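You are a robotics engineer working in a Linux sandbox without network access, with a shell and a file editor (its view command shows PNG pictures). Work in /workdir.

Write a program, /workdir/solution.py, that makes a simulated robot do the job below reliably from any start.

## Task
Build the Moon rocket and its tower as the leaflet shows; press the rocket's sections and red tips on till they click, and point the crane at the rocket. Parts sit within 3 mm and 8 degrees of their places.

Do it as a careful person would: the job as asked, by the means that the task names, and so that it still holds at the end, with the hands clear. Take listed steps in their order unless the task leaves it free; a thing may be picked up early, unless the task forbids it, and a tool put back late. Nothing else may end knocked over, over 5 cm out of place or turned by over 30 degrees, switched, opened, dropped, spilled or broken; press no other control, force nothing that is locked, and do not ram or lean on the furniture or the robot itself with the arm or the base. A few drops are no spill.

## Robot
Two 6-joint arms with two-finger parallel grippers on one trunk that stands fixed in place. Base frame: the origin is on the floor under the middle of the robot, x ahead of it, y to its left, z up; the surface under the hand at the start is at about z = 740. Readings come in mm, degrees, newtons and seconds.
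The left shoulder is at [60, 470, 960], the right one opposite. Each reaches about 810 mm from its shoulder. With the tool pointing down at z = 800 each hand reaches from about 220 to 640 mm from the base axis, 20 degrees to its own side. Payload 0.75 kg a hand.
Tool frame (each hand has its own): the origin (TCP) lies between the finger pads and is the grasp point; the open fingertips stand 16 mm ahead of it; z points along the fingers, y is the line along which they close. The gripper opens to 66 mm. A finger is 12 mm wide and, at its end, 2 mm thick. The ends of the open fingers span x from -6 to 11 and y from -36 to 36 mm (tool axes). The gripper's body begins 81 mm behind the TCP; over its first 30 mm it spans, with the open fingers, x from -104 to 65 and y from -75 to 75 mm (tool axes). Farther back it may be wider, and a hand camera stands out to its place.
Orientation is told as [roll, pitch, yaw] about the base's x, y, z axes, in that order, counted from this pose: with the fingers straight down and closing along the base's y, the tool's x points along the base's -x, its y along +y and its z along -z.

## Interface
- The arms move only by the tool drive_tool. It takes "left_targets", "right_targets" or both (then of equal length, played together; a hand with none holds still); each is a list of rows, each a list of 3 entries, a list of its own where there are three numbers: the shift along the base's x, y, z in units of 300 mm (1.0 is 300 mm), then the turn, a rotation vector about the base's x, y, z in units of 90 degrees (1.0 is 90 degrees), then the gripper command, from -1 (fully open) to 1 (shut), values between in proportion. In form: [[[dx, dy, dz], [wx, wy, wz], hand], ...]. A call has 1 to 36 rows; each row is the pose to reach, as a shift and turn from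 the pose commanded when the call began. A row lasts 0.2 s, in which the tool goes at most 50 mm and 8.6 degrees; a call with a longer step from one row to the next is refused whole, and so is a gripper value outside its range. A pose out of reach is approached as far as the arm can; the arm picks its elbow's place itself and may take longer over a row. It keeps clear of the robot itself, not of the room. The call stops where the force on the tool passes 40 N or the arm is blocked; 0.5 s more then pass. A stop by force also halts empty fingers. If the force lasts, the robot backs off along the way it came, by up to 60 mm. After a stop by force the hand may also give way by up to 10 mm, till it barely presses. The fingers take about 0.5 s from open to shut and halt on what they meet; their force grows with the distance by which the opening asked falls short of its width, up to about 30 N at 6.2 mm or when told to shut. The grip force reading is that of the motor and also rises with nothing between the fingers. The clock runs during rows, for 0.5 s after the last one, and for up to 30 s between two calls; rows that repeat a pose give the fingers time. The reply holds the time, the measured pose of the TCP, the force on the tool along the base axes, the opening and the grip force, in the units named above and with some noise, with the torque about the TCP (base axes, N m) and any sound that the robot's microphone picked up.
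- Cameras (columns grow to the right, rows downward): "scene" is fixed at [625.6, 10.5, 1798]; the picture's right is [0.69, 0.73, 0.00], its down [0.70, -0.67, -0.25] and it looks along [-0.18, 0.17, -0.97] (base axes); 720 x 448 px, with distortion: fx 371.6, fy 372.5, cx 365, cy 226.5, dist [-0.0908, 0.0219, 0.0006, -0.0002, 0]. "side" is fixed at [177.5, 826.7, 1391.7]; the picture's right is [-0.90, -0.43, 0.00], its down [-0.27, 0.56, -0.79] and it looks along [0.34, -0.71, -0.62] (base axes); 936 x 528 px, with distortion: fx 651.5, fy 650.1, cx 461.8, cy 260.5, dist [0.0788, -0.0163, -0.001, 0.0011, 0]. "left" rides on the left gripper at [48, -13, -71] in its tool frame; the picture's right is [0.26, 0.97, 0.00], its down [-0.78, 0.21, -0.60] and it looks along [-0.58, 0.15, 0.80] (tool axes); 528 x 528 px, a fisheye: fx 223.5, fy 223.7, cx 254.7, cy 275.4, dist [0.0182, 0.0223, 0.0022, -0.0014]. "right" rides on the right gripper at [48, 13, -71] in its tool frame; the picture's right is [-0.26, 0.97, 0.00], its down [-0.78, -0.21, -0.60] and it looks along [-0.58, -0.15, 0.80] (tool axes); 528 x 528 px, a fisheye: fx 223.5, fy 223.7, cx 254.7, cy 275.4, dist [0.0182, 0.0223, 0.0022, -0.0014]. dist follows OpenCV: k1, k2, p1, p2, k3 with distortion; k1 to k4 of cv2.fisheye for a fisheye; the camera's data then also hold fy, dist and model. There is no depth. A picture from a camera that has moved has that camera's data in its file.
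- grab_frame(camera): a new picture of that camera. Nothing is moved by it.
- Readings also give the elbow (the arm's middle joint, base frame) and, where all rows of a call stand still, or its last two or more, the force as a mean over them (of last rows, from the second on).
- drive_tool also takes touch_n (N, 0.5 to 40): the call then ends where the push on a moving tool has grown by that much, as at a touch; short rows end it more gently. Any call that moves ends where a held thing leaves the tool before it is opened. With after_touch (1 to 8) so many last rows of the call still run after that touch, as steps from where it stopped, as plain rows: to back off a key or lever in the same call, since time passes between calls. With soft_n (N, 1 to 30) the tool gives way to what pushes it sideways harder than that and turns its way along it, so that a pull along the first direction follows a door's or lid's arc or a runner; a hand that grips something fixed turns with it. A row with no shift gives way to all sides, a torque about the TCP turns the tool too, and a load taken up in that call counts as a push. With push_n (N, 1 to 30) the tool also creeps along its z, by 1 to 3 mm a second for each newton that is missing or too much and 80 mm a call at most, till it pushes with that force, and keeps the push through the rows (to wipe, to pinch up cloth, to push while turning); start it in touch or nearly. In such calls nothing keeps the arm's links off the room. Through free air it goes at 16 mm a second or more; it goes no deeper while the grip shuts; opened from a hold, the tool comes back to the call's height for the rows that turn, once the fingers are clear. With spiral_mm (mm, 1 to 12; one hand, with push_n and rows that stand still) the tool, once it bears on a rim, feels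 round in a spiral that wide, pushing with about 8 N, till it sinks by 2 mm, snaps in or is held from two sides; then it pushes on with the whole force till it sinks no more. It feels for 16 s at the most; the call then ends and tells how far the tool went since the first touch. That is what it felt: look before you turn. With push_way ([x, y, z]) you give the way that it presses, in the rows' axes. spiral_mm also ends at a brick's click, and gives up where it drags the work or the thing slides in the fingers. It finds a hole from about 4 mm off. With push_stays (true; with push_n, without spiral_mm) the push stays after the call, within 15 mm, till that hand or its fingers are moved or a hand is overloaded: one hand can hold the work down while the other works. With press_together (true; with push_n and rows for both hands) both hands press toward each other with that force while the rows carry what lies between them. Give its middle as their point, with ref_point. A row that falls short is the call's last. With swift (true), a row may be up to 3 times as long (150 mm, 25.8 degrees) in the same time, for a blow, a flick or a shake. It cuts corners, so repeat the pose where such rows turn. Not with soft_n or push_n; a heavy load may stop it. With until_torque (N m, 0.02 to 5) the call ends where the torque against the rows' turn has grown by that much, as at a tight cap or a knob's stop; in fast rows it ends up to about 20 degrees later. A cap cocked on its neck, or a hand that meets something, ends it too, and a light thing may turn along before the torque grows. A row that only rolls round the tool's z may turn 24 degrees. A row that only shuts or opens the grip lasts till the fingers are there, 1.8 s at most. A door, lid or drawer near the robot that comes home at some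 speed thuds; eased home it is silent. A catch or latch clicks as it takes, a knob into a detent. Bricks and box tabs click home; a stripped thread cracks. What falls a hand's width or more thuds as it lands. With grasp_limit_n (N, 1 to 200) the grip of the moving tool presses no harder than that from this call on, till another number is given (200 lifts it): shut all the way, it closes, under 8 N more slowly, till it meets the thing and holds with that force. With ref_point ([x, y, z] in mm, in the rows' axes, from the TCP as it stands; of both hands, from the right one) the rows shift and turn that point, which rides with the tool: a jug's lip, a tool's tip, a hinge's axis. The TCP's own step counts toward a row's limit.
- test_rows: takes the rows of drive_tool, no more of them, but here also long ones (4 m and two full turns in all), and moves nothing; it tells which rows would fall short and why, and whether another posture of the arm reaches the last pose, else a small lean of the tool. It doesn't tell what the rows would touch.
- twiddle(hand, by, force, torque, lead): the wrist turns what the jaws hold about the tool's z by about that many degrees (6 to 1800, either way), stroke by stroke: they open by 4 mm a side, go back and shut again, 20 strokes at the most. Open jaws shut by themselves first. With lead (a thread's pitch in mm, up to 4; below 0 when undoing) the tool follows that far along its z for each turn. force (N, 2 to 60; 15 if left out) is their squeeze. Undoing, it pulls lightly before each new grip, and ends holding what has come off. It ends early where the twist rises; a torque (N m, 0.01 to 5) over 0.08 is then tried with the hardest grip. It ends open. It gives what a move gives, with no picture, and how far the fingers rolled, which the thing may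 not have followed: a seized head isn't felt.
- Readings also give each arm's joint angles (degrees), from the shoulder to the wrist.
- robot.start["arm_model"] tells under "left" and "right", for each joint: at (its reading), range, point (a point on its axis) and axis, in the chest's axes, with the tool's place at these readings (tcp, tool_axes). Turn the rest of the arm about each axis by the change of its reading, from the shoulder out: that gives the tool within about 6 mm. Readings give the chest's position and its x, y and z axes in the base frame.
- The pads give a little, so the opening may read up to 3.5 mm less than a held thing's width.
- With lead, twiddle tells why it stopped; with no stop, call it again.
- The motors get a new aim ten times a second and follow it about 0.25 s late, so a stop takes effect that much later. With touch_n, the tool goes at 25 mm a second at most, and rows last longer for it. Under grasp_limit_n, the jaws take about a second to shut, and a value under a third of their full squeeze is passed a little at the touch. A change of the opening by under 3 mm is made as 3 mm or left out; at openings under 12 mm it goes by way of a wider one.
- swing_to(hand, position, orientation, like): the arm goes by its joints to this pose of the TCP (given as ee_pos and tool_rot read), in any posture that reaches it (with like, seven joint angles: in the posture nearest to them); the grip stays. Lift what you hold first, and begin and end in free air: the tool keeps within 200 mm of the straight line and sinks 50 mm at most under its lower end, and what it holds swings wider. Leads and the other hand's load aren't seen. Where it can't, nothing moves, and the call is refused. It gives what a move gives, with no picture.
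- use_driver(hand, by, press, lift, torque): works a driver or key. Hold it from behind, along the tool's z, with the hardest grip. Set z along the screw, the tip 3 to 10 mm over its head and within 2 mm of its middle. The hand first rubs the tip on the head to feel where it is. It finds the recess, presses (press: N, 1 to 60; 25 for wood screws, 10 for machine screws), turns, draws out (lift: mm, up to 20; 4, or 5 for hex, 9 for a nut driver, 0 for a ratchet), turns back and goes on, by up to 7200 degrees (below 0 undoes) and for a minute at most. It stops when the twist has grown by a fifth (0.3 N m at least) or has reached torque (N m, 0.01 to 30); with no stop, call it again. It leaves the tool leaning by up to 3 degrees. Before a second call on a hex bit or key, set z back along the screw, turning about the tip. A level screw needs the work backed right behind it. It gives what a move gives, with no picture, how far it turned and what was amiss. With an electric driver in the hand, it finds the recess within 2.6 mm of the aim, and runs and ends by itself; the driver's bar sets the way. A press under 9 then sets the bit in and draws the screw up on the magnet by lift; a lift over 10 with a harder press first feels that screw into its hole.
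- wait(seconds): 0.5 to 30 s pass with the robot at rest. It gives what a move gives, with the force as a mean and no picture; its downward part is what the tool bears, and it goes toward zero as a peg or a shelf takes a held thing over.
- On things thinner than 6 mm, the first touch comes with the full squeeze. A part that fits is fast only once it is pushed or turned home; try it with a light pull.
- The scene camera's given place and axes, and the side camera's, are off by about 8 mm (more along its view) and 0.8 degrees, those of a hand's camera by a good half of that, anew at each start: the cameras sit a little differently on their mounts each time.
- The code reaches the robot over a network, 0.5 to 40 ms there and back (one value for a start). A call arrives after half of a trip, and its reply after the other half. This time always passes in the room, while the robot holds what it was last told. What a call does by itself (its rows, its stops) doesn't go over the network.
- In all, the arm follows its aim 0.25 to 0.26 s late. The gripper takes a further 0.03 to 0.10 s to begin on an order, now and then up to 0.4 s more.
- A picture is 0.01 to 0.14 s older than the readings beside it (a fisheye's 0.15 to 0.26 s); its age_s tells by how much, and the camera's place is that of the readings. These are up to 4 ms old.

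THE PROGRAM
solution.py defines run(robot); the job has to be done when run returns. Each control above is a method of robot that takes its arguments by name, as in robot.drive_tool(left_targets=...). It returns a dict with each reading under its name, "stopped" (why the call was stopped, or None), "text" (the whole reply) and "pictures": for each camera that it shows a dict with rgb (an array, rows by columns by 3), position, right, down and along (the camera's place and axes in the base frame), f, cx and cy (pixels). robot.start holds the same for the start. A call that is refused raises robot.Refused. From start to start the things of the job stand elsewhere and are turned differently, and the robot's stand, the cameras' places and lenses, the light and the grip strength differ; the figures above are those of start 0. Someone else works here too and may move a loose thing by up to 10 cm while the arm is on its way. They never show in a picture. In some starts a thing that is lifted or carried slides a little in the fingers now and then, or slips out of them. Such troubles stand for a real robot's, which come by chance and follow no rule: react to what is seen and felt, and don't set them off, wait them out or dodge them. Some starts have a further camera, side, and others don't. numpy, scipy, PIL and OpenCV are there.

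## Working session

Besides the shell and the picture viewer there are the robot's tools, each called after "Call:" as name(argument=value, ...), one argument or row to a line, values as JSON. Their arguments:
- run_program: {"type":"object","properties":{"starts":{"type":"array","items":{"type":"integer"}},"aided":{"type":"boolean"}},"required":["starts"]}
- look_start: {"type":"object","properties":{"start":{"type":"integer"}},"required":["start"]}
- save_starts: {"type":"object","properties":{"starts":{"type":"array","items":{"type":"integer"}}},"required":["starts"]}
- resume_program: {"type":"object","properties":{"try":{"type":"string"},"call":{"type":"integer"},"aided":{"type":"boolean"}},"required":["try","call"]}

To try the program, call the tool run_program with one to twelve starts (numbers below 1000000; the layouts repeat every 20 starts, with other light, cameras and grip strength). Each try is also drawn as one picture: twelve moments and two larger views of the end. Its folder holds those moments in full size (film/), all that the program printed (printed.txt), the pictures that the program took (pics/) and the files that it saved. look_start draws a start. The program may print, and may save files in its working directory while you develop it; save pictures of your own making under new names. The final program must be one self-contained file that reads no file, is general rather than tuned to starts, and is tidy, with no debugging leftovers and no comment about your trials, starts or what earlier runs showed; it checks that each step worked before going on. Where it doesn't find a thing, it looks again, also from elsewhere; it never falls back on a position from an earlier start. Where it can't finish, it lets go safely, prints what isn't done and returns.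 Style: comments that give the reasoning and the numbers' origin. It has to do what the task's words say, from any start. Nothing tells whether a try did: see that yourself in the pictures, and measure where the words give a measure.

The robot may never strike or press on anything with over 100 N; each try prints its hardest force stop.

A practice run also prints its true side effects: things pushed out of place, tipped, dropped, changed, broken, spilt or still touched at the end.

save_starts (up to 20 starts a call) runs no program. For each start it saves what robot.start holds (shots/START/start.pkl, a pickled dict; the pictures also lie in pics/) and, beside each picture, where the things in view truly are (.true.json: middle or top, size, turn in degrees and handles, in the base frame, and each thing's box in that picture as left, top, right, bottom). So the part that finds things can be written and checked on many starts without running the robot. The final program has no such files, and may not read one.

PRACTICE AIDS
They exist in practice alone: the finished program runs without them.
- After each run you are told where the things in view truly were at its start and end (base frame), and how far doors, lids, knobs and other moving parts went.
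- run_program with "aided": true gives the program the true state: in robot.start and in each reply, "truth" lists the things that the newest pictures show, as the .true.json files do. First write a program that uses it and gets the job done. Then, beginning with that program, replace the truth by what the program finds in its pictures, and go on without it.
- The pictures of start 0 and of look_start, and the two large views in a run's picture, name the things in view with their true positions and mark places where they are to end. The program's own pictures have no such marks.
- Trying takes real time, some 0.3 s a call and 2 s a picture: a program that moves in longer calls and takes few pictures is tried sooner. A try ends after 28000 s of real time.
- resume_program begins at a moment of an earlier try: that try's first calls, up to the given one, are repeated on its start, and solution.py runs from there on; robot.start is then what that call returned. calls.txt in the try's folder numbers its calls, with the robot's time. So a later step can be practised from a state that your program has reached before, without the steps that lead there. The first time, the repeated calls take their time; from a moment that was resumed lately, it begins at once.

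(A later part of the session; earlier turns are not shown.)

```bash
cd /workdir; cat src/f_rig.py src/g_plan.py src/i_steps.py
```

```text
# ------------------------------------------------------------------ the robot and what it knows

class Rig:
    """Both arms and the things on the table, kept in step with the pictures.

    One covariance covers the errors of both arms and the places of the landmarks (pad and trays),
    so that every picture of a landmark also calibrates the arm that took it."""

    def __init__(self, robot):
        self.robot, self.reply = robot, robot.start
        self.arms = [Arm(hand, robot.start) for hand in ("left", "right")]
        self.things, self.landmarks, self.sounds = [], [], []
        self.covariance = np.diag(np.tile(Arm.DOUBT, 2) ** 2)
        size = len(Arm.DOUBT)
        self.states = {arm: np.arange(size) + k * size for k, arm in enumerate(self.arms)}

    def take_command(self, arm):
        """Rows count from the commanded pose, which no reading tells; a swing to a pose just above makes it known."""
        place, angles = np.add(self.reply[arm.hand + "_ee_pos"], (0, 0, 15)), list(self.reply[arm.hand + "_tool_rot"])
        self.reply = self.robot.swing_to(hand=arm.hand, position=list(place), orientation=angles,
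                                         like=list(self.reply[arm.hand + "_joint angles"]))
        arm.read(self.reply)
        arm.take_over(tool_pose(place, angles))

    def add_landmark(self, body, doubt):
        self.states[body] = len(self.covariance) + np.arange(3)
        self.covariance = np.pad(self.covariance, (0, 3))
        self.landmarks.append(body)
        self.things.append(body)
        self.loosen(body, doubt)

    def loosen(self, landmark, doubt):
        """Allows for a landmark having shifted by doubt (mm), and turned by as much at 150 mm from its middle."""
        self.covariance[self.states[landmark], self.states[landmark]] += np.square([doubt, doubt, doubt / 150])

    def forget(self, arm, way):
        """The remainder of an arm's error is another one after a way (mm) of 100 or so."""
        states, kept = self.states[arm][Arm.REMAINDER], np.exp(-(way + 2) / 100)
        arm.error[Arm.REMAINDER] *= kept
        self.covariance[states] *= kept
        self.covariance[:, states] *= kept
        self.covariance[states, states] += (1 - kept ** 2) * Arm.DOUBT[Arm.REMAINDER] ** 2

    def bodies(self):
        return self.things + [finger for arm in self.arms for finger in arm.fingers]

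    def shoot(self, arm):
        picture = Picture(self.robot.grab_frame(camera=arm.hand)["pictures"][arm.hand])
        arm.locate(picture.read @ inverse(arm.given_mount))
        picture.parent, picture.local = arm, arm.mount
        return picture

    def fit(self, picture, wanted, free=None, reach=(6, 3), guesses=0):
        """Fits the arms, the landmarks and the free things to a picture; accept() or undo() must follow."""
        root = np.linalg.cholesky(self.covariance)
        linked = {arm: arm.sensitivity() @ root[self.states[arm]] for arm in self.arms}
        linked.update({body: np.eye(6)[:, [0, 1, 5]] @ root[self.states[body]] for body in self.landmarks})
        return Fit(picture, self.bodies(), wanted, free or {}, linked, reach, guesses)

    def accept(self, fit):
        root, size = np.linalg.cholesky(self.covariance), len(self.covariance)
        self.covariance = root @ np.linalg.inv(fit.information)[:size, :size] @ root.T
        for arm in self.arms:
            arm.error += root[self.states[arm]] @ fit.x[:size]
            arm.locate()

    def drive(self, arm, poses, rest=0, **options):
        """Commands poses, in as many calls as it takes; a stop ends them. Returns how far the hand went."""
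        poses, start = poses + poses[-1:] * rest, arm.T
        for first in range(0, len(poses), 36):
            batch = poses[first:first + 36]
            self.reply = self.robot.drive_tool(**{arm.hand + "_targets": [arm.row(T) for T in batch]}, **options)
            arm.command = batch[-1]
            self.sounds += [line for line in self.reply["text"].splitlines() if line.startswith("heard")]
            if self.reply["stopped"]:
                break
        for each in self.arms:
            each.read(self.reply)
        if "commanded pose is now the measured one" in self.reply["text"]:
            arm.take_over(arm.chain.frames(arm.q)[2])
        step = gap(start, arm.T)
        way = norm(step[:3]) + 200 * norm(step[3:])
        self.forget(arm, way)
        arm.locate()
        return way

    def follow(self, arm, path, rest=1, free=True):
        """Runs through joint angles. A way that ends in free air tells how far the command must lead the joints."""
        way = self.drive(arm, arm.commands(path), rest)
        if free and not self.reply["stopped"]:
            # Half of what one short move misses by is chance; after a long one the sag has truly changed.
            arm.lead = arm.lead + min(0.6 + way / 300, 1) * (arm.chain.angles(arm.command) - arm.q - arm.slack - arm.lead)

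    def move(self, arm, goal, stride=20, rest=1, free=True):
        self.follow(arm, arm.line(arm.T, goal, stride), rest, free)

    def grip(self, arm, opening):
        arm.opening = opening
        self.drive(arm, [arm.command], 2)

    def press(self, arm, forces, done=lambda: False):
        """Pushes straight down with each force (N) in turn until done(), and lets up again.

        Each joint's command is set off by its share of the load over its stiffness.
        Simply commanding a lower pose would push sideways too, by up to half as much."""
        start, load = arm.q + arm.lead + arm.slack, -arm.chain.jacobian(arm.q)[2] / arm.STIFFNESS
        now = 0
        for force in forces:
            self.drive(arm, [arm.chain.frames(start + f * load)[2] for f in np.linspace(now, force, 4)[1:]], 2)
            now = force
            # The robot would stop at a reading of 40 N.
            if self.reply["stopped"] or done() or arm.force[2] > 34:
                break
        rest = arm.q + arm.lead + arm.slack / 2
        self.drive(arm, [arm.chain.frames(q)[2] for q in np.linspace(arm.chain.angles(arm.command), rest, 6)[1:]], 1)
# ------------------------------------------------------------------ planning

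GRIP_POINT = shift(2, 0, 6)  # the middle of the pads' ends, in the tool's frame
FINGER_GAP = 8.0  # between each open finger and the part: thrice the usual error of an approach
ROUND = 15  # a round part is tried at headings this far apart


class Kind:
    """How the parts of one shape are handled.

    period is the turn that leaves the shape the same, width its size between the fingers,
    grips the points (x, z) for the middle of the pads, headings the ways that the hand may face."""

    def __init__(self, name, period, width, grips, headings=(0,)):
        self.name, self.shape, self.period, self.width = name, SHAPES[name], period, width
        self.opening = min(OPEN, width + 2 * FINGER_GAP)
        self.skin = self.shape.skin(6)
        self.spins = np.array([turn("z", angle) for angle in range(0, 360, period)])
        tilts = [sign * tilt for tilt in (12, 24, 34, 43, 49, 54, 62, 75, 90, 105) for sign in (1, -1)] + [0]
        options = list(itertools.product(enumerate(grips), headings, tilts))
        self.holds = np.array([upright(x, 0, z, heading) @ turn("y", -tilt) @ TOOL_DOWN @ inverse(GRIP_POINT)
                               for (_, (x, z)), heading, tilt in options])
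        # An upright hand sees the pad best and presses straightest; the first grip is the surest.
        self.costs = np.array([0.4 * (tilt / 45) ** 2 + 0.2 * rank for (rank, _), _, tilt in options])


KINDS = {kind.name: kind for kind in (
    Kind("tail", 90, 60.2, [(0, 23)], range(0, 90, ROUND)),
    Kind("fin", 360, 3.8, [(4, 25), (10, 22), (16, 18)], (0, 180)),
    Kind("first", ROUND, 50.2, [(0, 60), (0, 70)]),
    Kind("booster", ROUND, 26, [(0, 80), (0, 91)]),
    Kind("tip", ROUND, 26, [(0, 13)]),
    Kind("ring", ROUND, 50.2, [(0, 14)]),
    Kind("second", ROUND, 50.2, [(0, 34)]),
    Kind("third", ROUND, 35, [(0, 21)]),
    Kind("capsule", ROUND, 25, [(0, 15)]),
    Kind("escape", ROUND, 14.8, [(0, 14)]),
    Kind("tower", 90, 26.4, [(0, 80), (0, 92)]),
    Kind("crane", 360, 26, [(0, 19), (-7, 20), (-13, 21), (-19, 21)], (0, 180)),
)}


class Outline:
    """An arm's hand and forearm as points, to measure how much room they have.

    Room is the distance from the nearest thing as a share of what is comfortable:
    5 mm for the fingers and what they carry, 15 mm for the rest, whose size is less well known."""

    LEAST = 0.4

    def __init__(self, arm):
        self.arm = arm
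        y = -13 * arm.side
        self.body = Shape([box(*span, "hand") for span in (
            (-35, 25, -80, 80, -103, -72), (-30, 30, -20, 20, -135, -103),  # the fingers' rail, the motor
            (25, 63, y - 12, y + 12, -95, -75),  # the camera
            (-122, -77, -22, 22, -142, -92), (-77, -30, -22, 22, -142, -100),  # an unused camera, its bracket
            (-45, 25, -40, 40, -220, -135))]).skin(9)  # the wrist
        blade, knuckle = finger_shapes(1)
        self.finger = np.vstack([blade.skin(4), knuckle.skin(8)])
        self.forearm = Shape([box(0, arm.chain.fore, -30, 30, -30, 30, "hand")]).skin(20)

    def room(self, q, opening, bodies, load=np.zeros((0, 3)), between=None):
        """The room at the joint angles q. load are points that ride with the tool, between a body amid the fingers."""
        joints, axes, _ = self.arm.chain.frames(q + self.arm.error[:6])
        finger = self.finger + (0, opening / 2, 0)
        points = np.vstack([apply(self.arm.tool_at(q), np.vstack([finger, finger * (1, -1, 1), load, self.body])),
                            apply(pose(joints[2], np.c_[axes[3], axes[1], np.cross(axes[3], axes[1])]), self.forearm)])
        comfort = np.where(np.arange(len(points)) < 2 * len(finger) + len(load), 5.0, 15.0)
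        room = ((points[:, 2] - TABLE_Z) / comfort).min()
        if between:
            room = min(room, between.distance(points[comfort > 5]).min() / 10)
        for body in bodies:
            local = apply(inverse(body.T), points)
            near = np.all((local > body.shape.low - 45) & (local < body.shape.high + 45), axis=1)
            if near.any():
                room = min(room, (body.shape.distance(local[near]) / comfort[near]).min())
        return room


def strain(arm, tools):
    """How awkward tool poses are for an arm: 0 for an easy one, inf for one that it can't take."""
    q, stretch = arm.angles(tools), arm.chain.stretch(tools)
    spare = np.degrees(np.minimum(q - arm.chain.limits[:, 0], arm.chain.limits[:, 1] - q))
    roll, pitch, spin = np.moveaxis(np.degrees(q[..., 3:]), -1, 0)
    # A straight elbow or wrist is singular: small shifts of the tool then need large turns.
    cost = (np.maximum(stretch - 0.9, 0) / 0.065) ** 3 + (np.maximum(stretch - 0.985, 0) / 0.005) ** 2 \
        + (np.maximum(32 - pitch, 0) / 12) ** 2 + 0.5 * (roll / 90) ** 2 + 0.3 * (spin / 150) ** 2
    # What lies just beyond a straight arm is reached by leaning the hand.
    possible = (stretch < 1.008) & (stretch > 0.4) & (pitch > 14) & np.all(spare > (5, 2, 2, 12, 5, 12), axis=-1)
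    return np.where(possible, cost, np.inf)


def leaned(arm, tool, pivot):
    """The tool's pose, leaned about a point toward the shoulder if the arm would be too straight.

    3.5 degrees is what the play of a peg or slot takes while it is only just entered."""
    wrist = arm.chain.wrist(tool)
    excess = norm(wrist) * (1 - 0.988 / arm.chain.stretch(tool))
    axis = np.cross(wrist, wrist + arm.chain.shoulder - pivot) * (1, 1, 0)
    angle = np.clip(excess * norm(wrist) / (norm(axis) + 1), 0, np.radians(3.5))
    return pose(pivot, rotation(unit(axis) * angle)) @ shift(*-pivot) @ tool


class Station:
    """A pose that a part may be put at or taken from, coming straight down by rise (mm)."""

    def __init__(self, T, rise, step=None):
        self.T, self.rise, self.step = T, rise, step


class Leg:
    """One carry: an arm takes a part in this hold and puts it at a station.

    At each end, spin is the turn of the part's shape that is meant, and rise the height at which the hand is free."""

    def __init__(self, planner, take, put):
        _, arm, hold, _ = take
        self.arm, self.hold, self.station = planner.outlines[arm].arm, planner.kind.holds[hold], planner.stations[put[0]]
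        self.spin, self.end_spin = (planner.kind.spins[end[3]] for end in (take, put))
        self.rise, self.end_rise = (planner.rises[end[0], hold, end[3]] for end in (take, put))


class Planner:
    """Finds the cheapest series of carries that brings a part to one of its goals.

    A part that no one hand can both take and fit is set down on the way and taken anew.
    Postures are priced all at once; the slow test for room is made only for those on the cheapest series."""

    LEG_COST = 4.0  # a further carry is about as risky as the most awkward posture

    def __init__(self, outlines, part, goals, rests, bodies):
        self.outlines, self.kind = outlines, KINDS[part.name]
        self.bodies = [body for body in bodies if body is not part]
        self.stations = [Station(part.T, 0)] + goals + rests
        self.goals = np.arange(len(goals)) + 1
        kind, places = self.kind, np.array([station.T for station in self.stations])
        self.tools = places[:, None, None] @ kind.spins @ kind.holds[:, None]  # station, hold, spin
        # The hand has to get high enough for the fingertips to clear the part, or for the part to clear its peg.
        tops = np.array([apply(T, kind.skin)[:, 2].max() for T in places])
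        self.rises = np.maximum(tops[:, None, None] + 22 - self.tools[..., 2, 3],
                                np.array([station.rise for station in self.stations])[:, None, None])
        raised = self.tools.copy()
        raised[..., 2, 3] += self.rises
        self.costs = np.stack([np.maximum(strain(outline.arm, self.tools), strain(outline.arm, raised))
                               for outline in outlines], 1) + kind.costs[:, None] / 2  # station, arm, hold, spin
        for k, outline in enumerate(outlines):
            corners = outline.body[ConvexHull(outline.body).vertices]
            self.costs[:, k][(self.tools[..., 2, :3] @ corners.T).min(-1) + self.tools[..., 2, 3] < TABLE_Z + 6] = np.inf
        self.tested = np.zeros(self.costs.shape, bool)
        self.least = self.costs.min(-1)

    def test(self, index):
        station, arm, hold, spin = index
        outline, tool = self.outlines[arm], self.tools[station, hold, spin]
        part, room = Body(self.kind.name, self.kind.shape, self.stations[station].T), 1.0
        # The test begins 3 mm up, since the fingertips are meant to come close to what a low part stands on.
        for height in np.linspace(3, self.rises[station, hold, spin], 3):
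            q = outline.arm.angles(leaned(outline.arm, shift(0, 0, height) @ tool, part.T[:3, 3] + (0, 0, height)))
            room = min(room, outline.room(q, self.kind.opening, self.bodies, between=part))
            if room < outline.LEAST:
                break
        self.costs[index] += 8 * (1 - room) ** 2 if room >= outline.LEAST else np.inf
        self.tested[index] = True
        self.least[index[:3]] = self.costs[index[:3]].min()

    def cheapest(self):
        """The cost and the takes and puts (station, arm, hold, spin) of the cheapest series of up to three carries."""
        least = self.least.reshape(len(self.stations), -1)
        reached, trail, best = np.r_[0, np.full(len(least) - 1, np.inf)], [], (np.inf, [])
        for _ in range(3):
            taken = reached[:, None] + least
            put = taken.min(0) + least + self.LEG_COST
            trail.insert(0, (taken.argmin(0), put.argmin(1)))
            reached = put.min(1)
            station = self.goals[reached[self.goals].argmin()]
            if reached[station] < best[0]:
                best = reached[station], []
                for came_from, carried_by in trail:
                    way = np.unravel_index(carried_by[station], self.least.shape[1:])
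                    ends = came_from[carried_by[station]], station
                    best[1][:0] = [(end, *way, self.costs[(end, *way)].argmin()) for end in ends]
                    station = ends[0]
            reached[self.goals] = np.inf
        return best

    def plan(self):
        """The cost of the cheapest series with room enough, and its first carry (None if there is no series)."""
        for _ in range(3000):
            cost, series = self.cheapest()
            untested = [index for index in series if not self.tested[index]]
            if not series:
                break
            if not untested:
                self.series = series
                return cost, Leg(self, *series[:2])
            for index in untested:
                self.test(index)
        return np.inf, None


def resting_places(landmarks, things, kind):
    """Free, flat spots between and on the landmarks, where a part can be set down upright."""
    outline = ConvexHull(np.vstack([apply(body.T, body.shape.solids[0].corners)[:, :2] for body in landmarks]))
    grid = np.array(list(itertools.product(*(np.arange(a, b, 12) for a, b in zip(outline.min_bound, outline.max_bound)))))
    foot = norm(kind.skin[kind.skin[:, 2] < 1, :2]).max()
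    grid = grid[(grid @ outline.equations[:, :2].T + outline.equations[:, 2]).max(1) < -foot]
    spots = np.c_[grid, np.full(len(grid), TABLE_Z)]
    flat = np.ones(len(spots), bool)
    for body in landmarks:
        floor = body.shape.solids[0].corners.max(0)
        beyond = (abs(apply(inverse(body.T), spots)[:, :2]) - floor[:2]).max(1)
        spots[beyond < 0, 2] += floor[2]
        flat &= abs(beyond) > foot + 10
    for body in things:
        solids = [solid for solid in body.shape.solids if solid.corners[:, 2].max() > PAD_TOP + 1] \
            if body in landmarks else body.shape.solids
        for solid, height in itertools.product(solids, (3, 10)):
            flat &= solid.distance(apply(inverse(body.T), spots + (0, 0, height))) > kind.shape.radius_xy + 14
    chosen = []
    for spot in spots[flat]:
        if all(norm(spot - other) > 30 for other in chosen):
            chosen.append(spot)
    return [Station(upright(*spot, yaw), 15) for spot in chosen for yaw in range(0, kind.period, 30)]


def route(outline, goal, bodies):
    """Joint angles that take the hand and its load up, across and down to a pose, as low as there is room."""
    arm = outline.arm
    load = apply(arm.held.local, KINDS[arm.held.name].skin) if arm.held else np.zeros((0, 3))
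    bodies = [body for body in bodies if not body.rides(arm)]

    def room(path):
        return min(outline.room(q, max(arm.width, arm.opening), bodies, load) for q in path)

    def raised(T, z):
        """T at another height, drawn in toward the shoulder where the arm would get too straight."""
        high = shift(0, 0, z - T[2, 3]) @ T
        wrist, longest = arm.chain.wrist(high), max(0.97 * (arm.chain.upper + arm.chain.fore), norm(arm.chain.wrist(T)))
        inward = max(norm(wrist[:2]) - np.sqrt(max(longest ** 2 - wrist[2] ** 2, 1)), 0)
        return shift(*-inward * unit(wrist[:2])) @ high

    ends, options = (arm.T, goal), []
    for extra in (0, 20, 45, 75, 110, 150, 200, 260):
        tops = [raised(T, max(arm.T[2, 3], goal[2, 3]) + extra) for T in ends]
        up, down = arm.line(arm.T, tops[0], 20), arm.line(tops[1], goal, 20)
        across = arm.sweep(up[-1], arm.angles(tops[1]))
        fine = [a + share * (b - a) for a, b in zip([up[-1]] + across, across) for share in (0.5, 1)]
        # Fast travel wants more than twice the room of slow work; the ways up and down begin where it is tight.
        margin = min(room([up[-1]] + fine) / 2.4, room(up[1:] + down[:-1] + [up[-1]]) / 0.8)
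        # The arm trails its command, so it would cut the corners if their rows weren't repeated.
        options.append((margin, up + up[-1:] + across + across[-1:] + down))
        if margin >= 1:
            break
    margin, path = max(options, key=lambda option: option[0])
    return path if margin > 0.3 else None
# ------------------------------------------------------------------ the leaflet

class Step:
    """One part's place: its pose on the part of an earlier step (base; None is the pad).

    entry is the height above that place at which the part first meets its peg or slot,
    and aside how far along the base's x it must keep from that place on its way down."""

    def __init__(self, title, name, base, local, entry, clicks=False, aside=0.0):
        self.title, self.name, self.base, self.local = title, name, base, local
        self.entry, self.clicks, self.aside, self.part = entry, clicks, aside, None


def leaflet_steps():
    """The leaflet's steps in its order; the steps within one inner list may come in any order."""
    tail = Step("tail section", "tail", None, upright(ROCKET_X, 0, PAD_TOP, 45), 9.9)
    fins = [Step("fin", "fin", tail, turn("z", yaw) @ shift(FIN_RADIUS), 34.2) for yaw in (0, 90, 180, 270)]
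    first = Step("first stage", "first", tail, shift(z=34.2), 8.9, True)
    # A booster stands only 1.4 mm from the tail, and would land on its rim if it came straight down.
    boosters = [Step("booster", "booster", None, shift(ROCKET_X + side * BOOSTER_OFFSET, 0, PAD_TOP), 11.9, aside=side * 7)
                for side in (-1, 1)]
    tips = [Step("red tip", "tip", booster, shift(z=99.1), 7.8, True) for booster in boosters]
    ring = Step("black ring", "ring", first, shift(z=80.4), 8.9, True)
    second = Step("second stage", "second", ring, shift(z=16.2), 9.0, True)
    third = Step("third stage", "third", second, shift(z=56.6), 8.8, True)
    capsule = Step("capsule", "capsule", third, shift(z=39.6), 7.8, True)
    escape = Step("escape tower", "escape", capsule, shift(z=27.3), 6.6, True)
    lower = Step("lower tower section", "tower", None, shift(TOWER_X, 0, PAD_TOP), 11.9)
    upper = Step("upper tower section", "tower", lower, shift(z=100.2), 11.8)
    crane = Step("crane", "crane", upper, shift(z=100.2), 11.8)  # its jib is along the pad's x, toward the rocket
    return [[tail], fins, [first], boosters, tips, [ring], [second], [third], [capsule], [escape], [lower], [upper], [crane]]
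```

```bash
cd /workdir; cat src/k_build.py ex/dbg.py ex/aided.py build.py lib.py off.py truth.py
```

```text
# ------------------------------------------------------------------ building

class Mishap(Exception):
    """A step didn't work out; it may be tried again."""


class Builder(Rig):
    def __init__(self, robot):
        super().__init__(robot)
        self.outlines = {arm: Outline(arm) for arm in self.arms}
        self.groups = leaflet_steps()
        self.pad, self.loose, self.obstacles, self.parked = None, [], [], set()

    # -------------------------------------------------------------- moving and looking

    def travel(self, arm, goal):
        path = route(self.outlines[arm], goal, self.things + self.obstacles)
        if path is None:
            raise Mishap("there is no room on the way")
        self.parked.discard(arm)
        self.follow(arm, path, rest=2)
        if self.reply["stopped"]:
            raise Mishap("the arm was stopped on its way")

    def park(self, arm):
        """Takes a hand to the side of the table, out of the other's way and the scene camera's."""
        if arm not in self.parked:
            self.travel(arm, shift(280, arm.side * 520, 1040) @ TOOL_DOWN)
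            self.parked.add(arm)

    def work_with(self, arm):
        for other in self.arms:
            if other is not arm:
                self.park(other)

    def look(self, arm, free=None, reach=(9, 3), guesses=300):
        """Takes a picture, and fits the arm, the landmarks and the free things to it."""
        free = free or {}
        picture = self.shoot(arm)
        fixed = [body for body in self.things if (body in self.landmarks or body.rides(self.pad)) and body not in free]
        fit = self.fit(picture, fixed + list(free), free, reach, guesses)
        share, count = fit.seen(*fixed)
        if share > 0.4 or count < 40:
            self.accept(fit)
        else:
            fit.undo()
        return fit

    def correct(self, arm, goal, tolerance, tries=2):
        """Friction leaves a move off by about a millimetre each way, by chance, so another may do better."""
        for _ in range(tries):
            miss = goal[:3, 3] - arm.T[:3, 3]
            if norm(miss[:2]) < tolerance and abs(miss[2]) < 2:
                break
            self.move(arm, goal, 4)

    def view(self, arm, point, height, heading=0, tilt=10):
        """Brings a hand's camera to where it has a point of the table in view, ahead of the fingers."""
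        way = (point - arm.chain.shoulder)[:2]
        x, y = arm.chain.shoulder[:2] + unit(way) * np.clip(norm(way) - 80, 260, 510)
        self.work_with(arm)
        self.travel(arm, upright(x, y, TABLE_Z + height, bearing(way) + heading) @ turn("y", -tilt) @ TOOL_DOWN)

    # -------------------------------------------------------------- taking a part

    def sight(self, arm, part, doubt):
        """Makes sure that a loose part is still about where it was, and refines its pose."""
        before = part.T
        fit = self.look(arm, {part: resting_spread(part, doubt)}, (8 + 3 * doubt, 4), 600)
        if fit.seen(part)[0] < 0.35:
            part.T = before
            raise Mishap(f"the {part.name} isn't where it was")

    def inspect(self, arm, doubt):
        """Makes sure that the part is still in the fingers, and finds how it sits there."""
        part = arm.held
        if abs(arm.width + 1.5 - KINDS[part.name].width) > 4 or arm.width < 1.2:
            raise Mishap(f"the {part.name} isn't in the fingers")
        # The pads let it slide between them and swivel about their line, but little else.
        return {part: spread_about(arm.T @ GRIP_POINT, part.T, doubt, 0.3, doubt, 0.4, 1.2 * doubt, 0.4)}

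    def take(self, part, leg):
        arm, kind = leg.arm, KINDS[part.name]

        def above(height):
            return leaned(arm, shift(0, 0, height) @ part.T @ leg.hold, part.T[:3, 3] + (0, 0, height))

        part.T = part.T @ leg.spin
        arm.opening = kind.opening
        self.travel(arm, above(leg.rise + 25))
        self.sight(arm, part, 3)
        self.move(arm, above(leg.rise), 8, rest=2)
        self.sight(arm, part, 1)
        self.correct(arm, above(leg.rise), (kind.opening - kind.width) / 5, 3)
        self.move(arm, above(1), 5, rest=2, free=False)
        if arm.T[2, 3] > above(5)[2, 3]:
            self.move(arm, above(leg.rise), 5, free=False)
            raise Mishap(f"the fingers landed on the {part.name}")
        self.sight(arm, part, 0.6)
        self.correct(arm, above(0), 1.5)
        self.grip(arm, 0)
        part.attach(arm)
        arm.held = part
        # Shutting has centred the part between the fingers and squared it to them.
        miss = gap(inverse(leg.hold @ GRIP_POINT), inverse(GRIP_POINT) @ part.local)
        swivel = GRIP_POINT @ pose(axes=rotation((0, miss[4], 0))) @ inverse(leg.hold @ GRIP_POINT)
        grip = (leg.hold @ GRIP_POINT)[:3, 3]
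        part.local = shift(*(apply(part.local, grip) - apply(swivel, grip)) * (1, 0, 1)) @ swivel
        self.inspect(arm, 1)
        self.move(arm, shift(0, 0, 20) @ arm.T, 5, rest=2)
        self.look(arm, self.inspect(arm, 1.2))

    # -------------------------------------------------------------- putting it down

    def release(self, arm, T, parent, rise):
        """Lets go of the part, which is then taken to be at T, and lifts the fingers clear of it."""
        part = arm.held
        self.grip(arm, KINDS[part.name].opening)
        arm.held = None
        part.attach(parent)
        part.T = T
        self.move(arm, leaned(arm, shift(0, 0, rise) @ arm.T, T[:3, 3] + (0, 0, rise)), 5, rest=2)

    def set_down(self, leg):
        arm, part, spot = leg.arm, leg.arm.held, leg.station.T @ leg.end_spin

        def above(height):
            return leaned(arm, shift(0, 0, height) @ spot @ inverse(part.local), spot[:3, 3] + (0, 0, height))

        self.travel(arm, above(25))
        self.look(arm, self.inspect(arm, 2.5))
        self.move(arm, above(5), 6)
        self.correct(arm, above(5), 2, 1)
        self.move(arm, above(-2), 1.5, free=False)
        self.press(arm, [2])
        self.release(arm, upright(*part.T[:2, 3], spot[2, 3], yaw_of(part.T)), None, leg.end_rise)
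        self.sight(arm, part, 1.5)

    def mount(self, leg):
        """Brings the held part onto its peg or into its slot, presses it home and lets go."""
        arm, part, step = leg.arm, leg.arm.held, leg.station.step
        base = step.base.part if step.base else self.pad

        def seat(aside=0.0):
            return base.T @ shift(aside) @ step.local @ leg.end_spin

        def above(height, aside=0.0):
            place = shift(0, 0, height) @ seat(aside)
            return leaned(arm, place @ inverse(part.local), place[:3, 3])

        def height():
            return part.T[2, 3] - seat()[2, 3]

        def entered():
            return height() < step.entry - 3.2

        def look(doubt):
            # A part stands a little off its place, by the play of all joints below it.
            self.look(arm, {**self.inspect(arm, doubt), **({base: spread(0.4, 0.4, 0.2)} if step.base else {})})

        self.travel(arm, above(step.entry + 25, step.aside))
        look(2.5)
        self.move(arm, above(step.entry + 4, step.aside), 6, rest=2)
        for attempt in range(8):
            look(0.8)
            self.correct(arm, above(step.entry + 3.5), 0.9, 3)
            self.move(arm, above(max(step.entry - 7, 0)), 1.5, free=False)
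            if not entered():
                self.press(arm, [4, 7], entered)
            if not entered() and attempt % 3 == 2:
                self.feel_round(arm)
            if entered():
                break
            self.move(arm, shift(0, 0, step.entry + 4 - height()) @ arm.T, 3, rest=2, free=False)
        else:
            raise Mishap(f"the {step.title} didn't find its seat")
        if height() > 8:
            self.move(arm, above(0), 2.5, free=False)
        self.sounds.clear()
        if step.clicks:
            self.press(arm, [10, 16, 22, 27, 31], lambda: bool(self.sounds))
        else:
            self.press(arm, [5, 10, 16], lambda: height() < 1)
        self.loosen(self.pad, 0.5)
        self.release(arm, base.T @ step.local, base, leg.end_rise)
        self.look(arm, {part: spread(1, 1, 1.5, 0.7, 0.7)})
        part.local = step.local
        step.part = part
        self.loose.remove(part)

    def feel_round(self, arm):
        """Lets the robot seek the hole in a spiral, and takes its push off again."""
        self.drive(arm, [arm.command], 8, push_n=8, push_way=[0, 0, -1], spiral_mm=4)
        if not self.reply["stopped"]:
            self.drive(arm, [shift(0, 0, 6) @ arm.command])

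    # -------------------------------------------------------------- the whole job

    def advance(self, steps):
        """Makes one carry toward any of these steps."""
        kind = KINDS[steps[0].name]
        parts = [part for part in self.loose if part.name == kind.name]
        # A part that lies has the fewest ways to a place, so it gets the first choice.
        parts = [part for part in parts if lean_of(part.T) > 30] or parts
        goals = [Station((step.base.part if step.base else self.pad).T @ step.local, step.entry + 8, step) for step in steps]
        plans = []
        for part in parts:
            rests = resting_places(self.landmarks, [body for body in self.things + self.obstacles if body is not part], kind)
            plans.append((*Planner(list(self.outlines.values()), part, goals, rests, self.things + self.obstacles).plan(), part))
        _, leg, part = min(plans, key=lambda plan: plan[0])
        if leg is None:
            raise Mishap(f"no hand can bring the {steps[0].title} to its place")
        self.work_with(leg.arm)
        self.take(part, leg)
        if leg.station.step:
            self.mount(leg)
        else:
            self.set_down(leg)


def resting_spread(part, doubt):
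    """How a part that rests on something flat may be off: in place and heading, and a little in lean if it lies."""
    middle = part.T @ shift(*part.shape.middle)
    lean = 1.5 * doubt if lean_of(part.T) > 30 else 0
    return spread_about(shift(*middle[:3, 3]), part.T, doubt, doubt, 0.1 * lean, lean, lean, 2 * doubt)
import pickle,time,traceback
np.set_printoptions(precision=1,suppress=True,linewidth=200)
LOG=[]; OUT=open('log.txt','w'); CALLS=[0]
class Proxy:
    def __init__(s,robot): s.r=robot; s.start=robot.start; s.Refused=robot.Refused
    def __getattr__(s,n):
        f=getattr(s.r,n)
        def g(**k):
            r=f(**k); CALLS[0]+=1; return r
        return g
def note(b,*a): print('%4d %5.0f'%(CALLS[0],b.reply['time']),*a,file=OUT,flush=True)
def dd(d): return np.r_[d[:3],np.degrees(d[3:])]
def hook(cls,name):
    def deco(f):
        orig=getattr(cls,name); setattr(cls,name,lambda self,*a,**k: f(orig,self,*a,**k))
    return deco
def held_err(b,arm):
    leg=getattr(b,'leg',None)
    if not arm.held or not leg: return ''
    st=leg.station.step; G=((st.base.part if st.base else b.pad).T@st.local if st else leg.station.T)@leg.end_spin
    return 'part %s'%dd(gap(G,arm.held.T))
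@hook(Rig,'drive')
def _(orig,b,arm,poses,rest=0,**o):
    r=orig(b,arm,poses,rest,**o)
    x=[l for l in b.reply['text'].split('\n') if l and not l.startswith(('left_','right_','time','chest','left joints allow','right joints allow','left joint a','right joint a'))]
    if x or o: note(b,'   !!',o or '',x)
    return r
@hook(Rig,'move')
def _(orig,b,arm,goal,*a,**k):
    orig(b,arm,goal,*a,**k); note(b,'  move',dd(gap(goal,arm.T)),held_err(b,arm),'F',arm.force)
@hook(Rig,'grip')
def _(orig,b,arm,w):
    T=arm.T; orig(b,arm,w); note(b,'  grip',w,'->',arm.width,b.reply[arm.hand+'_grasp_force'],dd(gap(T,arm.T)))
@hook(Rig,'press')
def _(orig,b,arm,forces,done=lambda:False):
    def d(): note(b,'    pressing',held_err(b,arm),'F',arm.force,'w',arm.width); return done()
    orig(b,arm,forces,d); note(b,'  pressed',forces,held_err(b,arm),'F',arm.force)
@hook(Builder,'travel')
def _(orig,b,arm,goal):
    t=time.process_time(); orig(b,arm,goal); note(b,' travel',arm.hand,goal[:3,3],dd(gap(goal,arm.T)),'q',np.degrees(arm.q).round(),'lead',np.degrees(arm.lead),'cpu %.1f'%(time.process_time()-t))
@hook(Builder,'look')
def _(orig,b,arm,free=None,*a,**k):
    T=arm.T; B={x:x.local for x in free or {}}; P=b.pad.T; t=time.process_time()
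    f=orig(b,arm,free,*a,**k)
    fixed=[x for x in b.things if (x in b.landmarks or x.rides(b.pad)) and x not in B]
    note(b,'  look fixed %.2f/%d'%f.seen(*fixed),'pad %.2f/%d'%f.seen(b.pad),'arm',dd(gap(T,arm.T)),*['| %s %.2f/%d %s'%(x.name,*f.seen(x),dd(gap(B[x],x.local))) for x in B],held_err(b,arm),'cpu %.1f'%(time.process_time()-t))
    LOG.append(dict(call=CALLS[0],pic={k:v for k,v in f.picture.data.items() if k!='rgb'},T=f.picture.T,hand=arm.hand,q=arm.q,width=arm.width,tool=arm.T,bodies=[(x.name,x.T,getattr(x.parent,'hand',None)) for x in b.things]))
    return f
@hook(Builder,'take')
def _(orig,b,part,leg):
    b.leg=leg; h=leg.hold
    note(b,'TAKE',part.name,part.T[:3,3],'lean %.0f'%lean_of(part.T),leg.arm.hand,'tilt %.0f'%bearing([-h[2,2],h[:3,2]@np.cross(h[:3,1],(0,0,1))]),'grip',(h@GRIP_POINT)[:3,3],'to',leg.station.step.title if leg.station.step else leg.station.T[:3,3])
    orig(b,part,leg)
@hook(Builder,'mount')
def _(orig,b,leg):
    note(b,' MOUNT'); orig(b,leg)
@hook(Mishap,'__init__')
def _(orig,e,*a): orig(e,*a); print('          MISHAP',*a,file=OUT,flush=True)
def save(): pickle.dump(LOG,open('log.pkl','wb'))
KEY={'tail section':'tail','red tail fin':'fin','first stage':'first','strap-on booster':'booster','black interstage ring':'ring','second stage':'second','third stage':'third','silver capsule':'capsule','tower section':'tower','yellow crane':'crane'}
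def run(robot):
    b=Builder(Proxy(robot)); TT=robot.start['truth']; g=lambda n:[t for t in TT if n in t['name']]
    tr=g('pad')[0]; b.pad=Body('pad',pad_shape(),upright(*tr['centre'][:2],740,tr['yaw'])); b.add_landmark(b.pad,3)
    a=g('first')[0]; c=g('second')[0]
    trays=[Body('green',tray_shape('green'),upright(*a['centre'][:2],740,a['yaw']+90)@shift(-92,-62)),Body('blue',tray_shape('blue'),upright(*c['centre'][:2],740,c['yaw']+90)@shift(-92,-62))]
    for t in trays: b.add_landmark(t,4)
    for t in TT:
        if t['name'] in KEY: k=KEY[t['name']]; b.loose.append(Body(k,SHAPES[k],upright(*t['centre'][:2],744,t['yaw'])))
    for p in list(b.loose):
        if p.name=='booster': b.loose.append(Body('tip',SHAPES['tip'],p.T@shift(0,-92)))
        if p.name=='capsule': b.loose.append(Body('escape',SHAPES['escape'],p.T@shift(65,0)))
    b.things+=b.loose
    try:
        for arm in b.arms:
            p=Picture(robot.start['pictures'][arm.hand]); p.parent,p.local=arm,arm.mount
            Fit(p,arm.fingers,arm.fingers[:2],{p:spread(4,4,4,.35,.35,.35)},None,(30,10,4),3000); arm.mount=p.local
            b.take_command(arm); note(b,'swing',b.reply['stopped'],np.degrees(arm.chain.angles(arm.command)-arm.q))
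        for arm in b.arms: b.park(arm)
        b.robot.grab_frame(camera='scene')
        for arm,tray in zip(b.arms[::-1],trays[::-1]):
            for tgt,dz,dy,tilt in ((b.pad,230,0,10),(b.pad,200,35,25),(tray,220,0,0),(tray,200,-40,10)):
                b.view(arm,tgt.T[:3,3],dz,dy,tilt); b.look(arm,None,(36,12,4),2000)
        for group in b.groups:
            bad=0
            while bad<2 and any(s.part is None for s in group):
                try: b.advance([s for s in group if s.part is None])
                except Mishap as e:
                    bad+=1; print(e)
                    for arm in b.arms:
                        if arm.held:
                            if arm.width>1.2: return
                            b.loose.remove(arm.held); b.things.remove(arm.held); arm.held=None
            if bad==2 and group[0].name not in('tip','fin'): break
        for arm in b.arms: b.park(arm)
    finally: save()
"""build.py [extra.py ...] : concatenates src/*.py (+ extras) into solution.py"""
import sys,glob
files=sorted(glob.glob('/workdir/src/*.py'))+sys.argv[1:]
open('/workdir/solution.py','w').write('\n\n\n'.join(open(f).read().strip('\n') for f in files)+'\n')
import glob,pickle,sys,time
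for _f in sorted(glob.glob('/workdir/src/*.py')): exec(compile(open(_f).read(),_f,'exec'))
np.set_printoptions(precision=2,suppress=True,linewidth=200)
from mont import mont,zoom
def overlay(pic,edges,support=None,s=2,box=None,gamma=.8):
    x0,y0,x1,y1=box or (0,0,pic.rgb.shape[1],pic.rgb.shape[0])
    x0,y0=max(0,int(x0)),max(0,int(y0)); x1,y1=int(x1),int(y1)
    im=zoom(pic.rgb[...,::-1].astype(np.uint8),(x0,y0,x1,y1),s,gamma,0)
    edges.place()
    for i,(u,v) in enumerate(edges.pixels):
        col=(255,255,0) if support is None else ((0,255,0) if support[i]>.15 else (255,0,255))
        if edges.weight[i]<1: col=tuple(c*.6 for c in col)
        cv2.circle(im,(int((u-x0+.5)*s*16-8),int((v-y0+.5)*s*16-8)),int(14 if s<3 else 18),col,-1,cv2.LINE_AA,4)
    return im
from lib import *
def loadlog(run): return pickle.load(open(f'/workdir/runs/{run}/log.pkl','rb'))
def pic(l): p=Picture(l['pic']); p.T=l['T']; return p
def rect(p,T,x0,x1,z0,z1,s=5,face=True,gamma=.7,grid=10,y=0,plan=False):
    """picture on the plane through T's z axis that faces the camera (or its xz plane)"""
    if face: e=apply(inverse(T),p.T[:3,3]); T=T@turn('z',bearing(e)+90)
    X,Z=np.meshgrid(np.arange(x0,x1,1/s),np.arange(z1,z0,-1/s))
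    uv=p.project(apply(T,np.stack([X,Z,X*0+y] if plan else [X,X*0+y,Z],-1))).astype(np.float32)
    im=cv2.remap(p.rgb[...,::-1],uv[...,0],uv[...,1],cv2.INTER_CUBIC); im=(255*np.clip(im/255,0,1)**gamma).astype(np.uint8)
    for x in range(-(-x0//grid)*grid,x1,grid):
        u=int((x-x0)*s); cv2.putText(im,str(x),(u-8,10),0,.35,(0,255,255))
        for z in range(-(-z0//grid)*grid,z1,grid): cv2.drawMarker(im,(u,int((z1-z)*s)),(255,255,0),0,4)
    for z in range(-(-z0//grid)*grid,z1,grid): cv2.putText(im,str(z),(0,int((z1-z)*s)+3),0,.35,(0,255,255))
    return im
import json,glob
def things(i):
    T={}
    for f in glob.glob(f'/workdir/shots/{i}/pics/*.true.json'):
        for t in json.load(open(f))['things']:
            T[(t['name'],tuple(t['centre']))]=t
    return [T[k] for k in sorted(T)]
```

View /workdir/runs/012_start2/film.png

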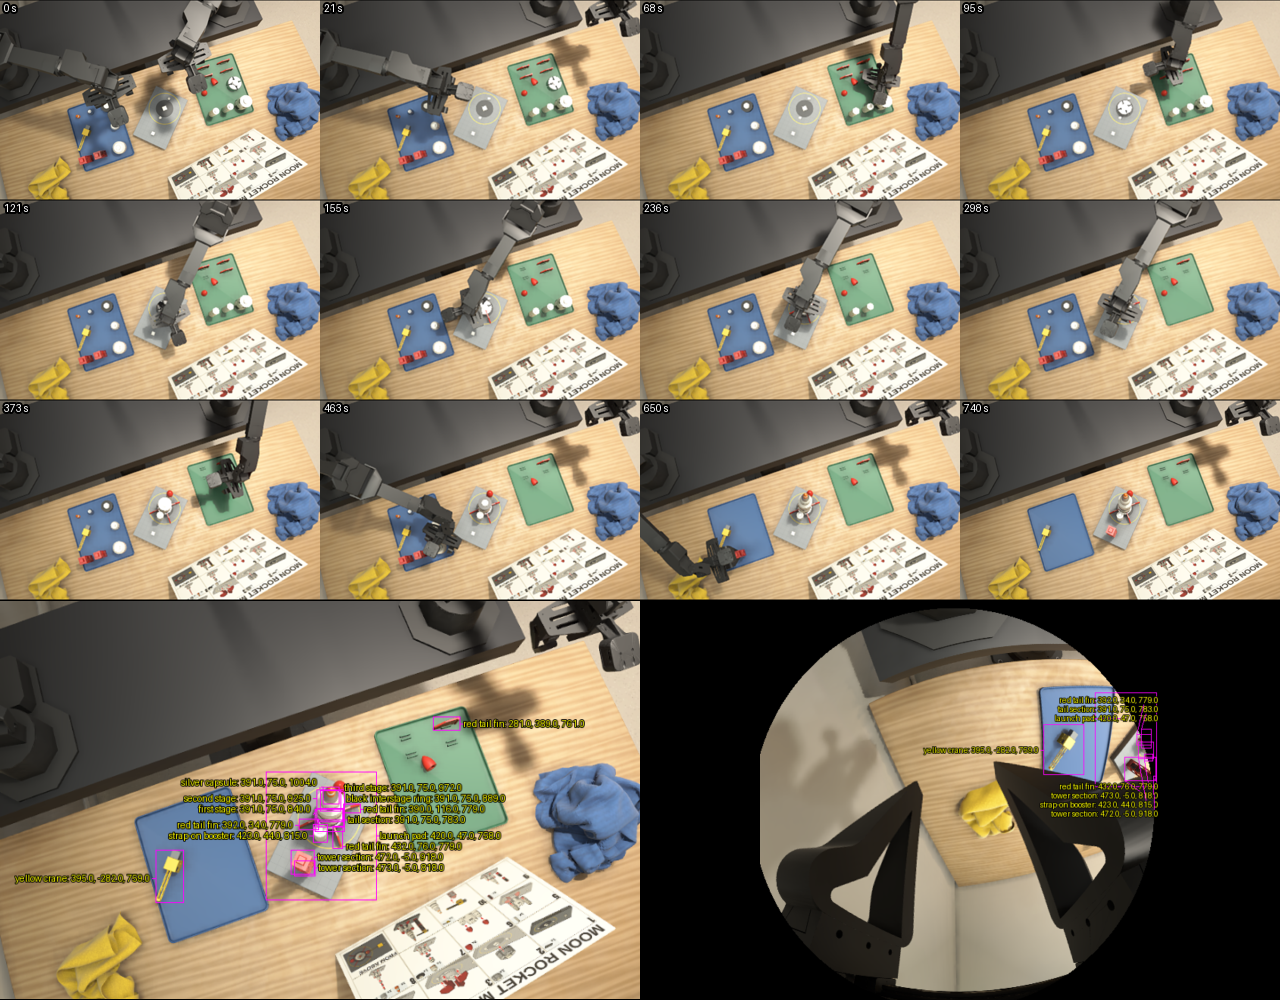

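```bash
cd /workdir; cat runs/012_start2/printed.txt; grep -n "TAKE\|MISHAP\|!!" runs/012_start2/log.txt | cut -c1-200; ls runs/012_start2/pics | head -20; ls runs/012_start2/pics | wc -l; head -20 runs/012_start2/calls.txt | cut -c1-150
```

```text
the fin isn't where it was
the fin isn't where it was
the tip isn't where it was
the tip isn't where it was
the fingers landed on the ring
the crane isn't where it was
the crane isn't where it was
22:  22    58 TAKE tail [390. 395. 744.] lean 0 left tilt 0 grip [ 0.  0. 23.] to tail section
44:  42    89 TAKE fin [319. 292. 744.] lean 0 left tilt 0 grip [ 4.  0. 25.] to fin
71:  67   129 TAKE fin [277. 294. 744.] lean 0 left tilt 0 grip [ 4.  0. 25.] to fin
94:  88   162 TAKE fin [323. 387. 744.] lean 0 left tilt 0 grip [ 4.  0. 25.] to fin
117: 111   204 TAKE fin [282. 389. 744.] lean 0 left tilt -12 grip [ 4.  0. 25.] to fin
120:          MISHAP the fin isn't where it was
121: 113   208 TAKE fin [282. 389. 744.] lean 0 left tilt -12 grip [ 4.  0. 25.] to fin
124:          MISHAP the fin isn't where it was
125: 115   210 TAKE first [482. 391. 744.] lean 0 left tilt 0 grip [ 0.  0. 60.] to first stage
145: 134   240    !!  ['heard: snap']
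151: 138   246 TAKE booster [481. 316. 744.] lean 0 left tilt 0 grip [ 0.  0. 80.] to booster
175: 160   280 TAKE booster [479. 256. 744.] lean 0 left tilt 12 grip [ 0.  0. 80.] to booster
202: 185   317 TAKE tip [387.1 260.8 744. ] lean 0 left tilt 0 grip [ 0.  0. 13.] to red tip
226: 208   352    !!  ['heard: snap']
232: 212   358 TAKE tip [389.1 320.8 744. ] lean 0 left tilt 12 grip [ 0.  0. 13.] to red tip
235:          MISHAP the tip isn't where it was
236: 214   365 TAKE tip [389.1 320.8 744. ] lean 0 left tilt 12 grip [ 0.  0. 13.] to red tip
239:          MISHAP the tip isn't where it was
240: 217   374 TAKE ring [ 298. -153.  744.] lean 0 left tilt 34 grip [ 0.  0. 14.] to black ring
248:          MISHAP the fingers landed on the ring
249: 225   391 TAKE ring [ 299.3 -155.3  744. ] lean 0 left tilt 34 grip [ 0.  0. 14.] to black ring
284: 259   438    !!  ['heard: snap']
291: 264   450 TAKE second [ 482. -153.  744.] lean 0 right tilt 34 grip [ 0.  0. 34.] to second stage
314: 287   488    !!  ['heard: snap']
320: 291   494 TAKE third [ 390. -145.  744.] lean 0 right tilt 43 grip [ 0.  0. 21.] to third stage
340: 312   536    !!  ['heard: snap']
346: 316   541 TAKE capsule [ 298. -227.  744.] lean 0 right tilt 43 grip [ 0.  0. 15.] to capsule
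365: 336   584    !!  ['heard: snap']
371: 340   590 TAKE escape [ 298. -292.  744.] lean 0 right tilt 43 grip [ 0.  0. 14.] to escape tower
389: 359   630    !!  ['heard: snap']
395: 363   635 TAKE tower [ 485. -230.  744.] lean 0 right tilt 34 grip [ 0.  0. 92.] to lower tower section
419: 386   675 TAKE tower [ 485. -290.  744.] lean 0 right tilt 34 grip [ 0.  0. 80.] to upper tower section
445: 412   722 TAKE crane [ 395. -282.  744.] lean 0 right tilt 0 grip [ 0.  0. 19.] to [ 293.7 -144.2  744. ]
448:          MISHAP the crane isn't where it was
449: 414   730 TAKE crane [ 395. -282.  744.] lean 0 right tilt 0 grip [ 0.  0. 19.] to [ 293.7 -144.2  744. ]
452:          MISHAP the crane isn't where it was
000_left.json
000_left.png
000_right.json
000_right.png
000_scene.json
000_scene.png
000_side.json
000_side.png
007_scene.json
007_scene.png
010_right.json
010_right.png
012_right.json
012_right.png
015_right.json
015_right.png
017_right.json
017_right.png
022_left.json
022_left.png
254
1 0.9 s swing_to
2 1.7 s swing_to
3 7.1 s drive_tool
4 13.6 s drive_tool
5 13.6 s grab_frame
6 20.9 s drive_tool
7 20.9 s grab_frame
8 24.9 s drive_tool
9 24.9 s grab_frame
10 29.5 s drive_tool
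11 29.5 s grab_frame
12 33.5 s drive_tool
13 33.5 s grab_frame
14 38.9 s drive_tool
15 45.6 s drive_tool
16 45.6 s grab_frame
17 49.9 s drive_tool
18 49.9 s grab_frame
19 54.6 s drive_tool
20 54.6 s grab_frame
```

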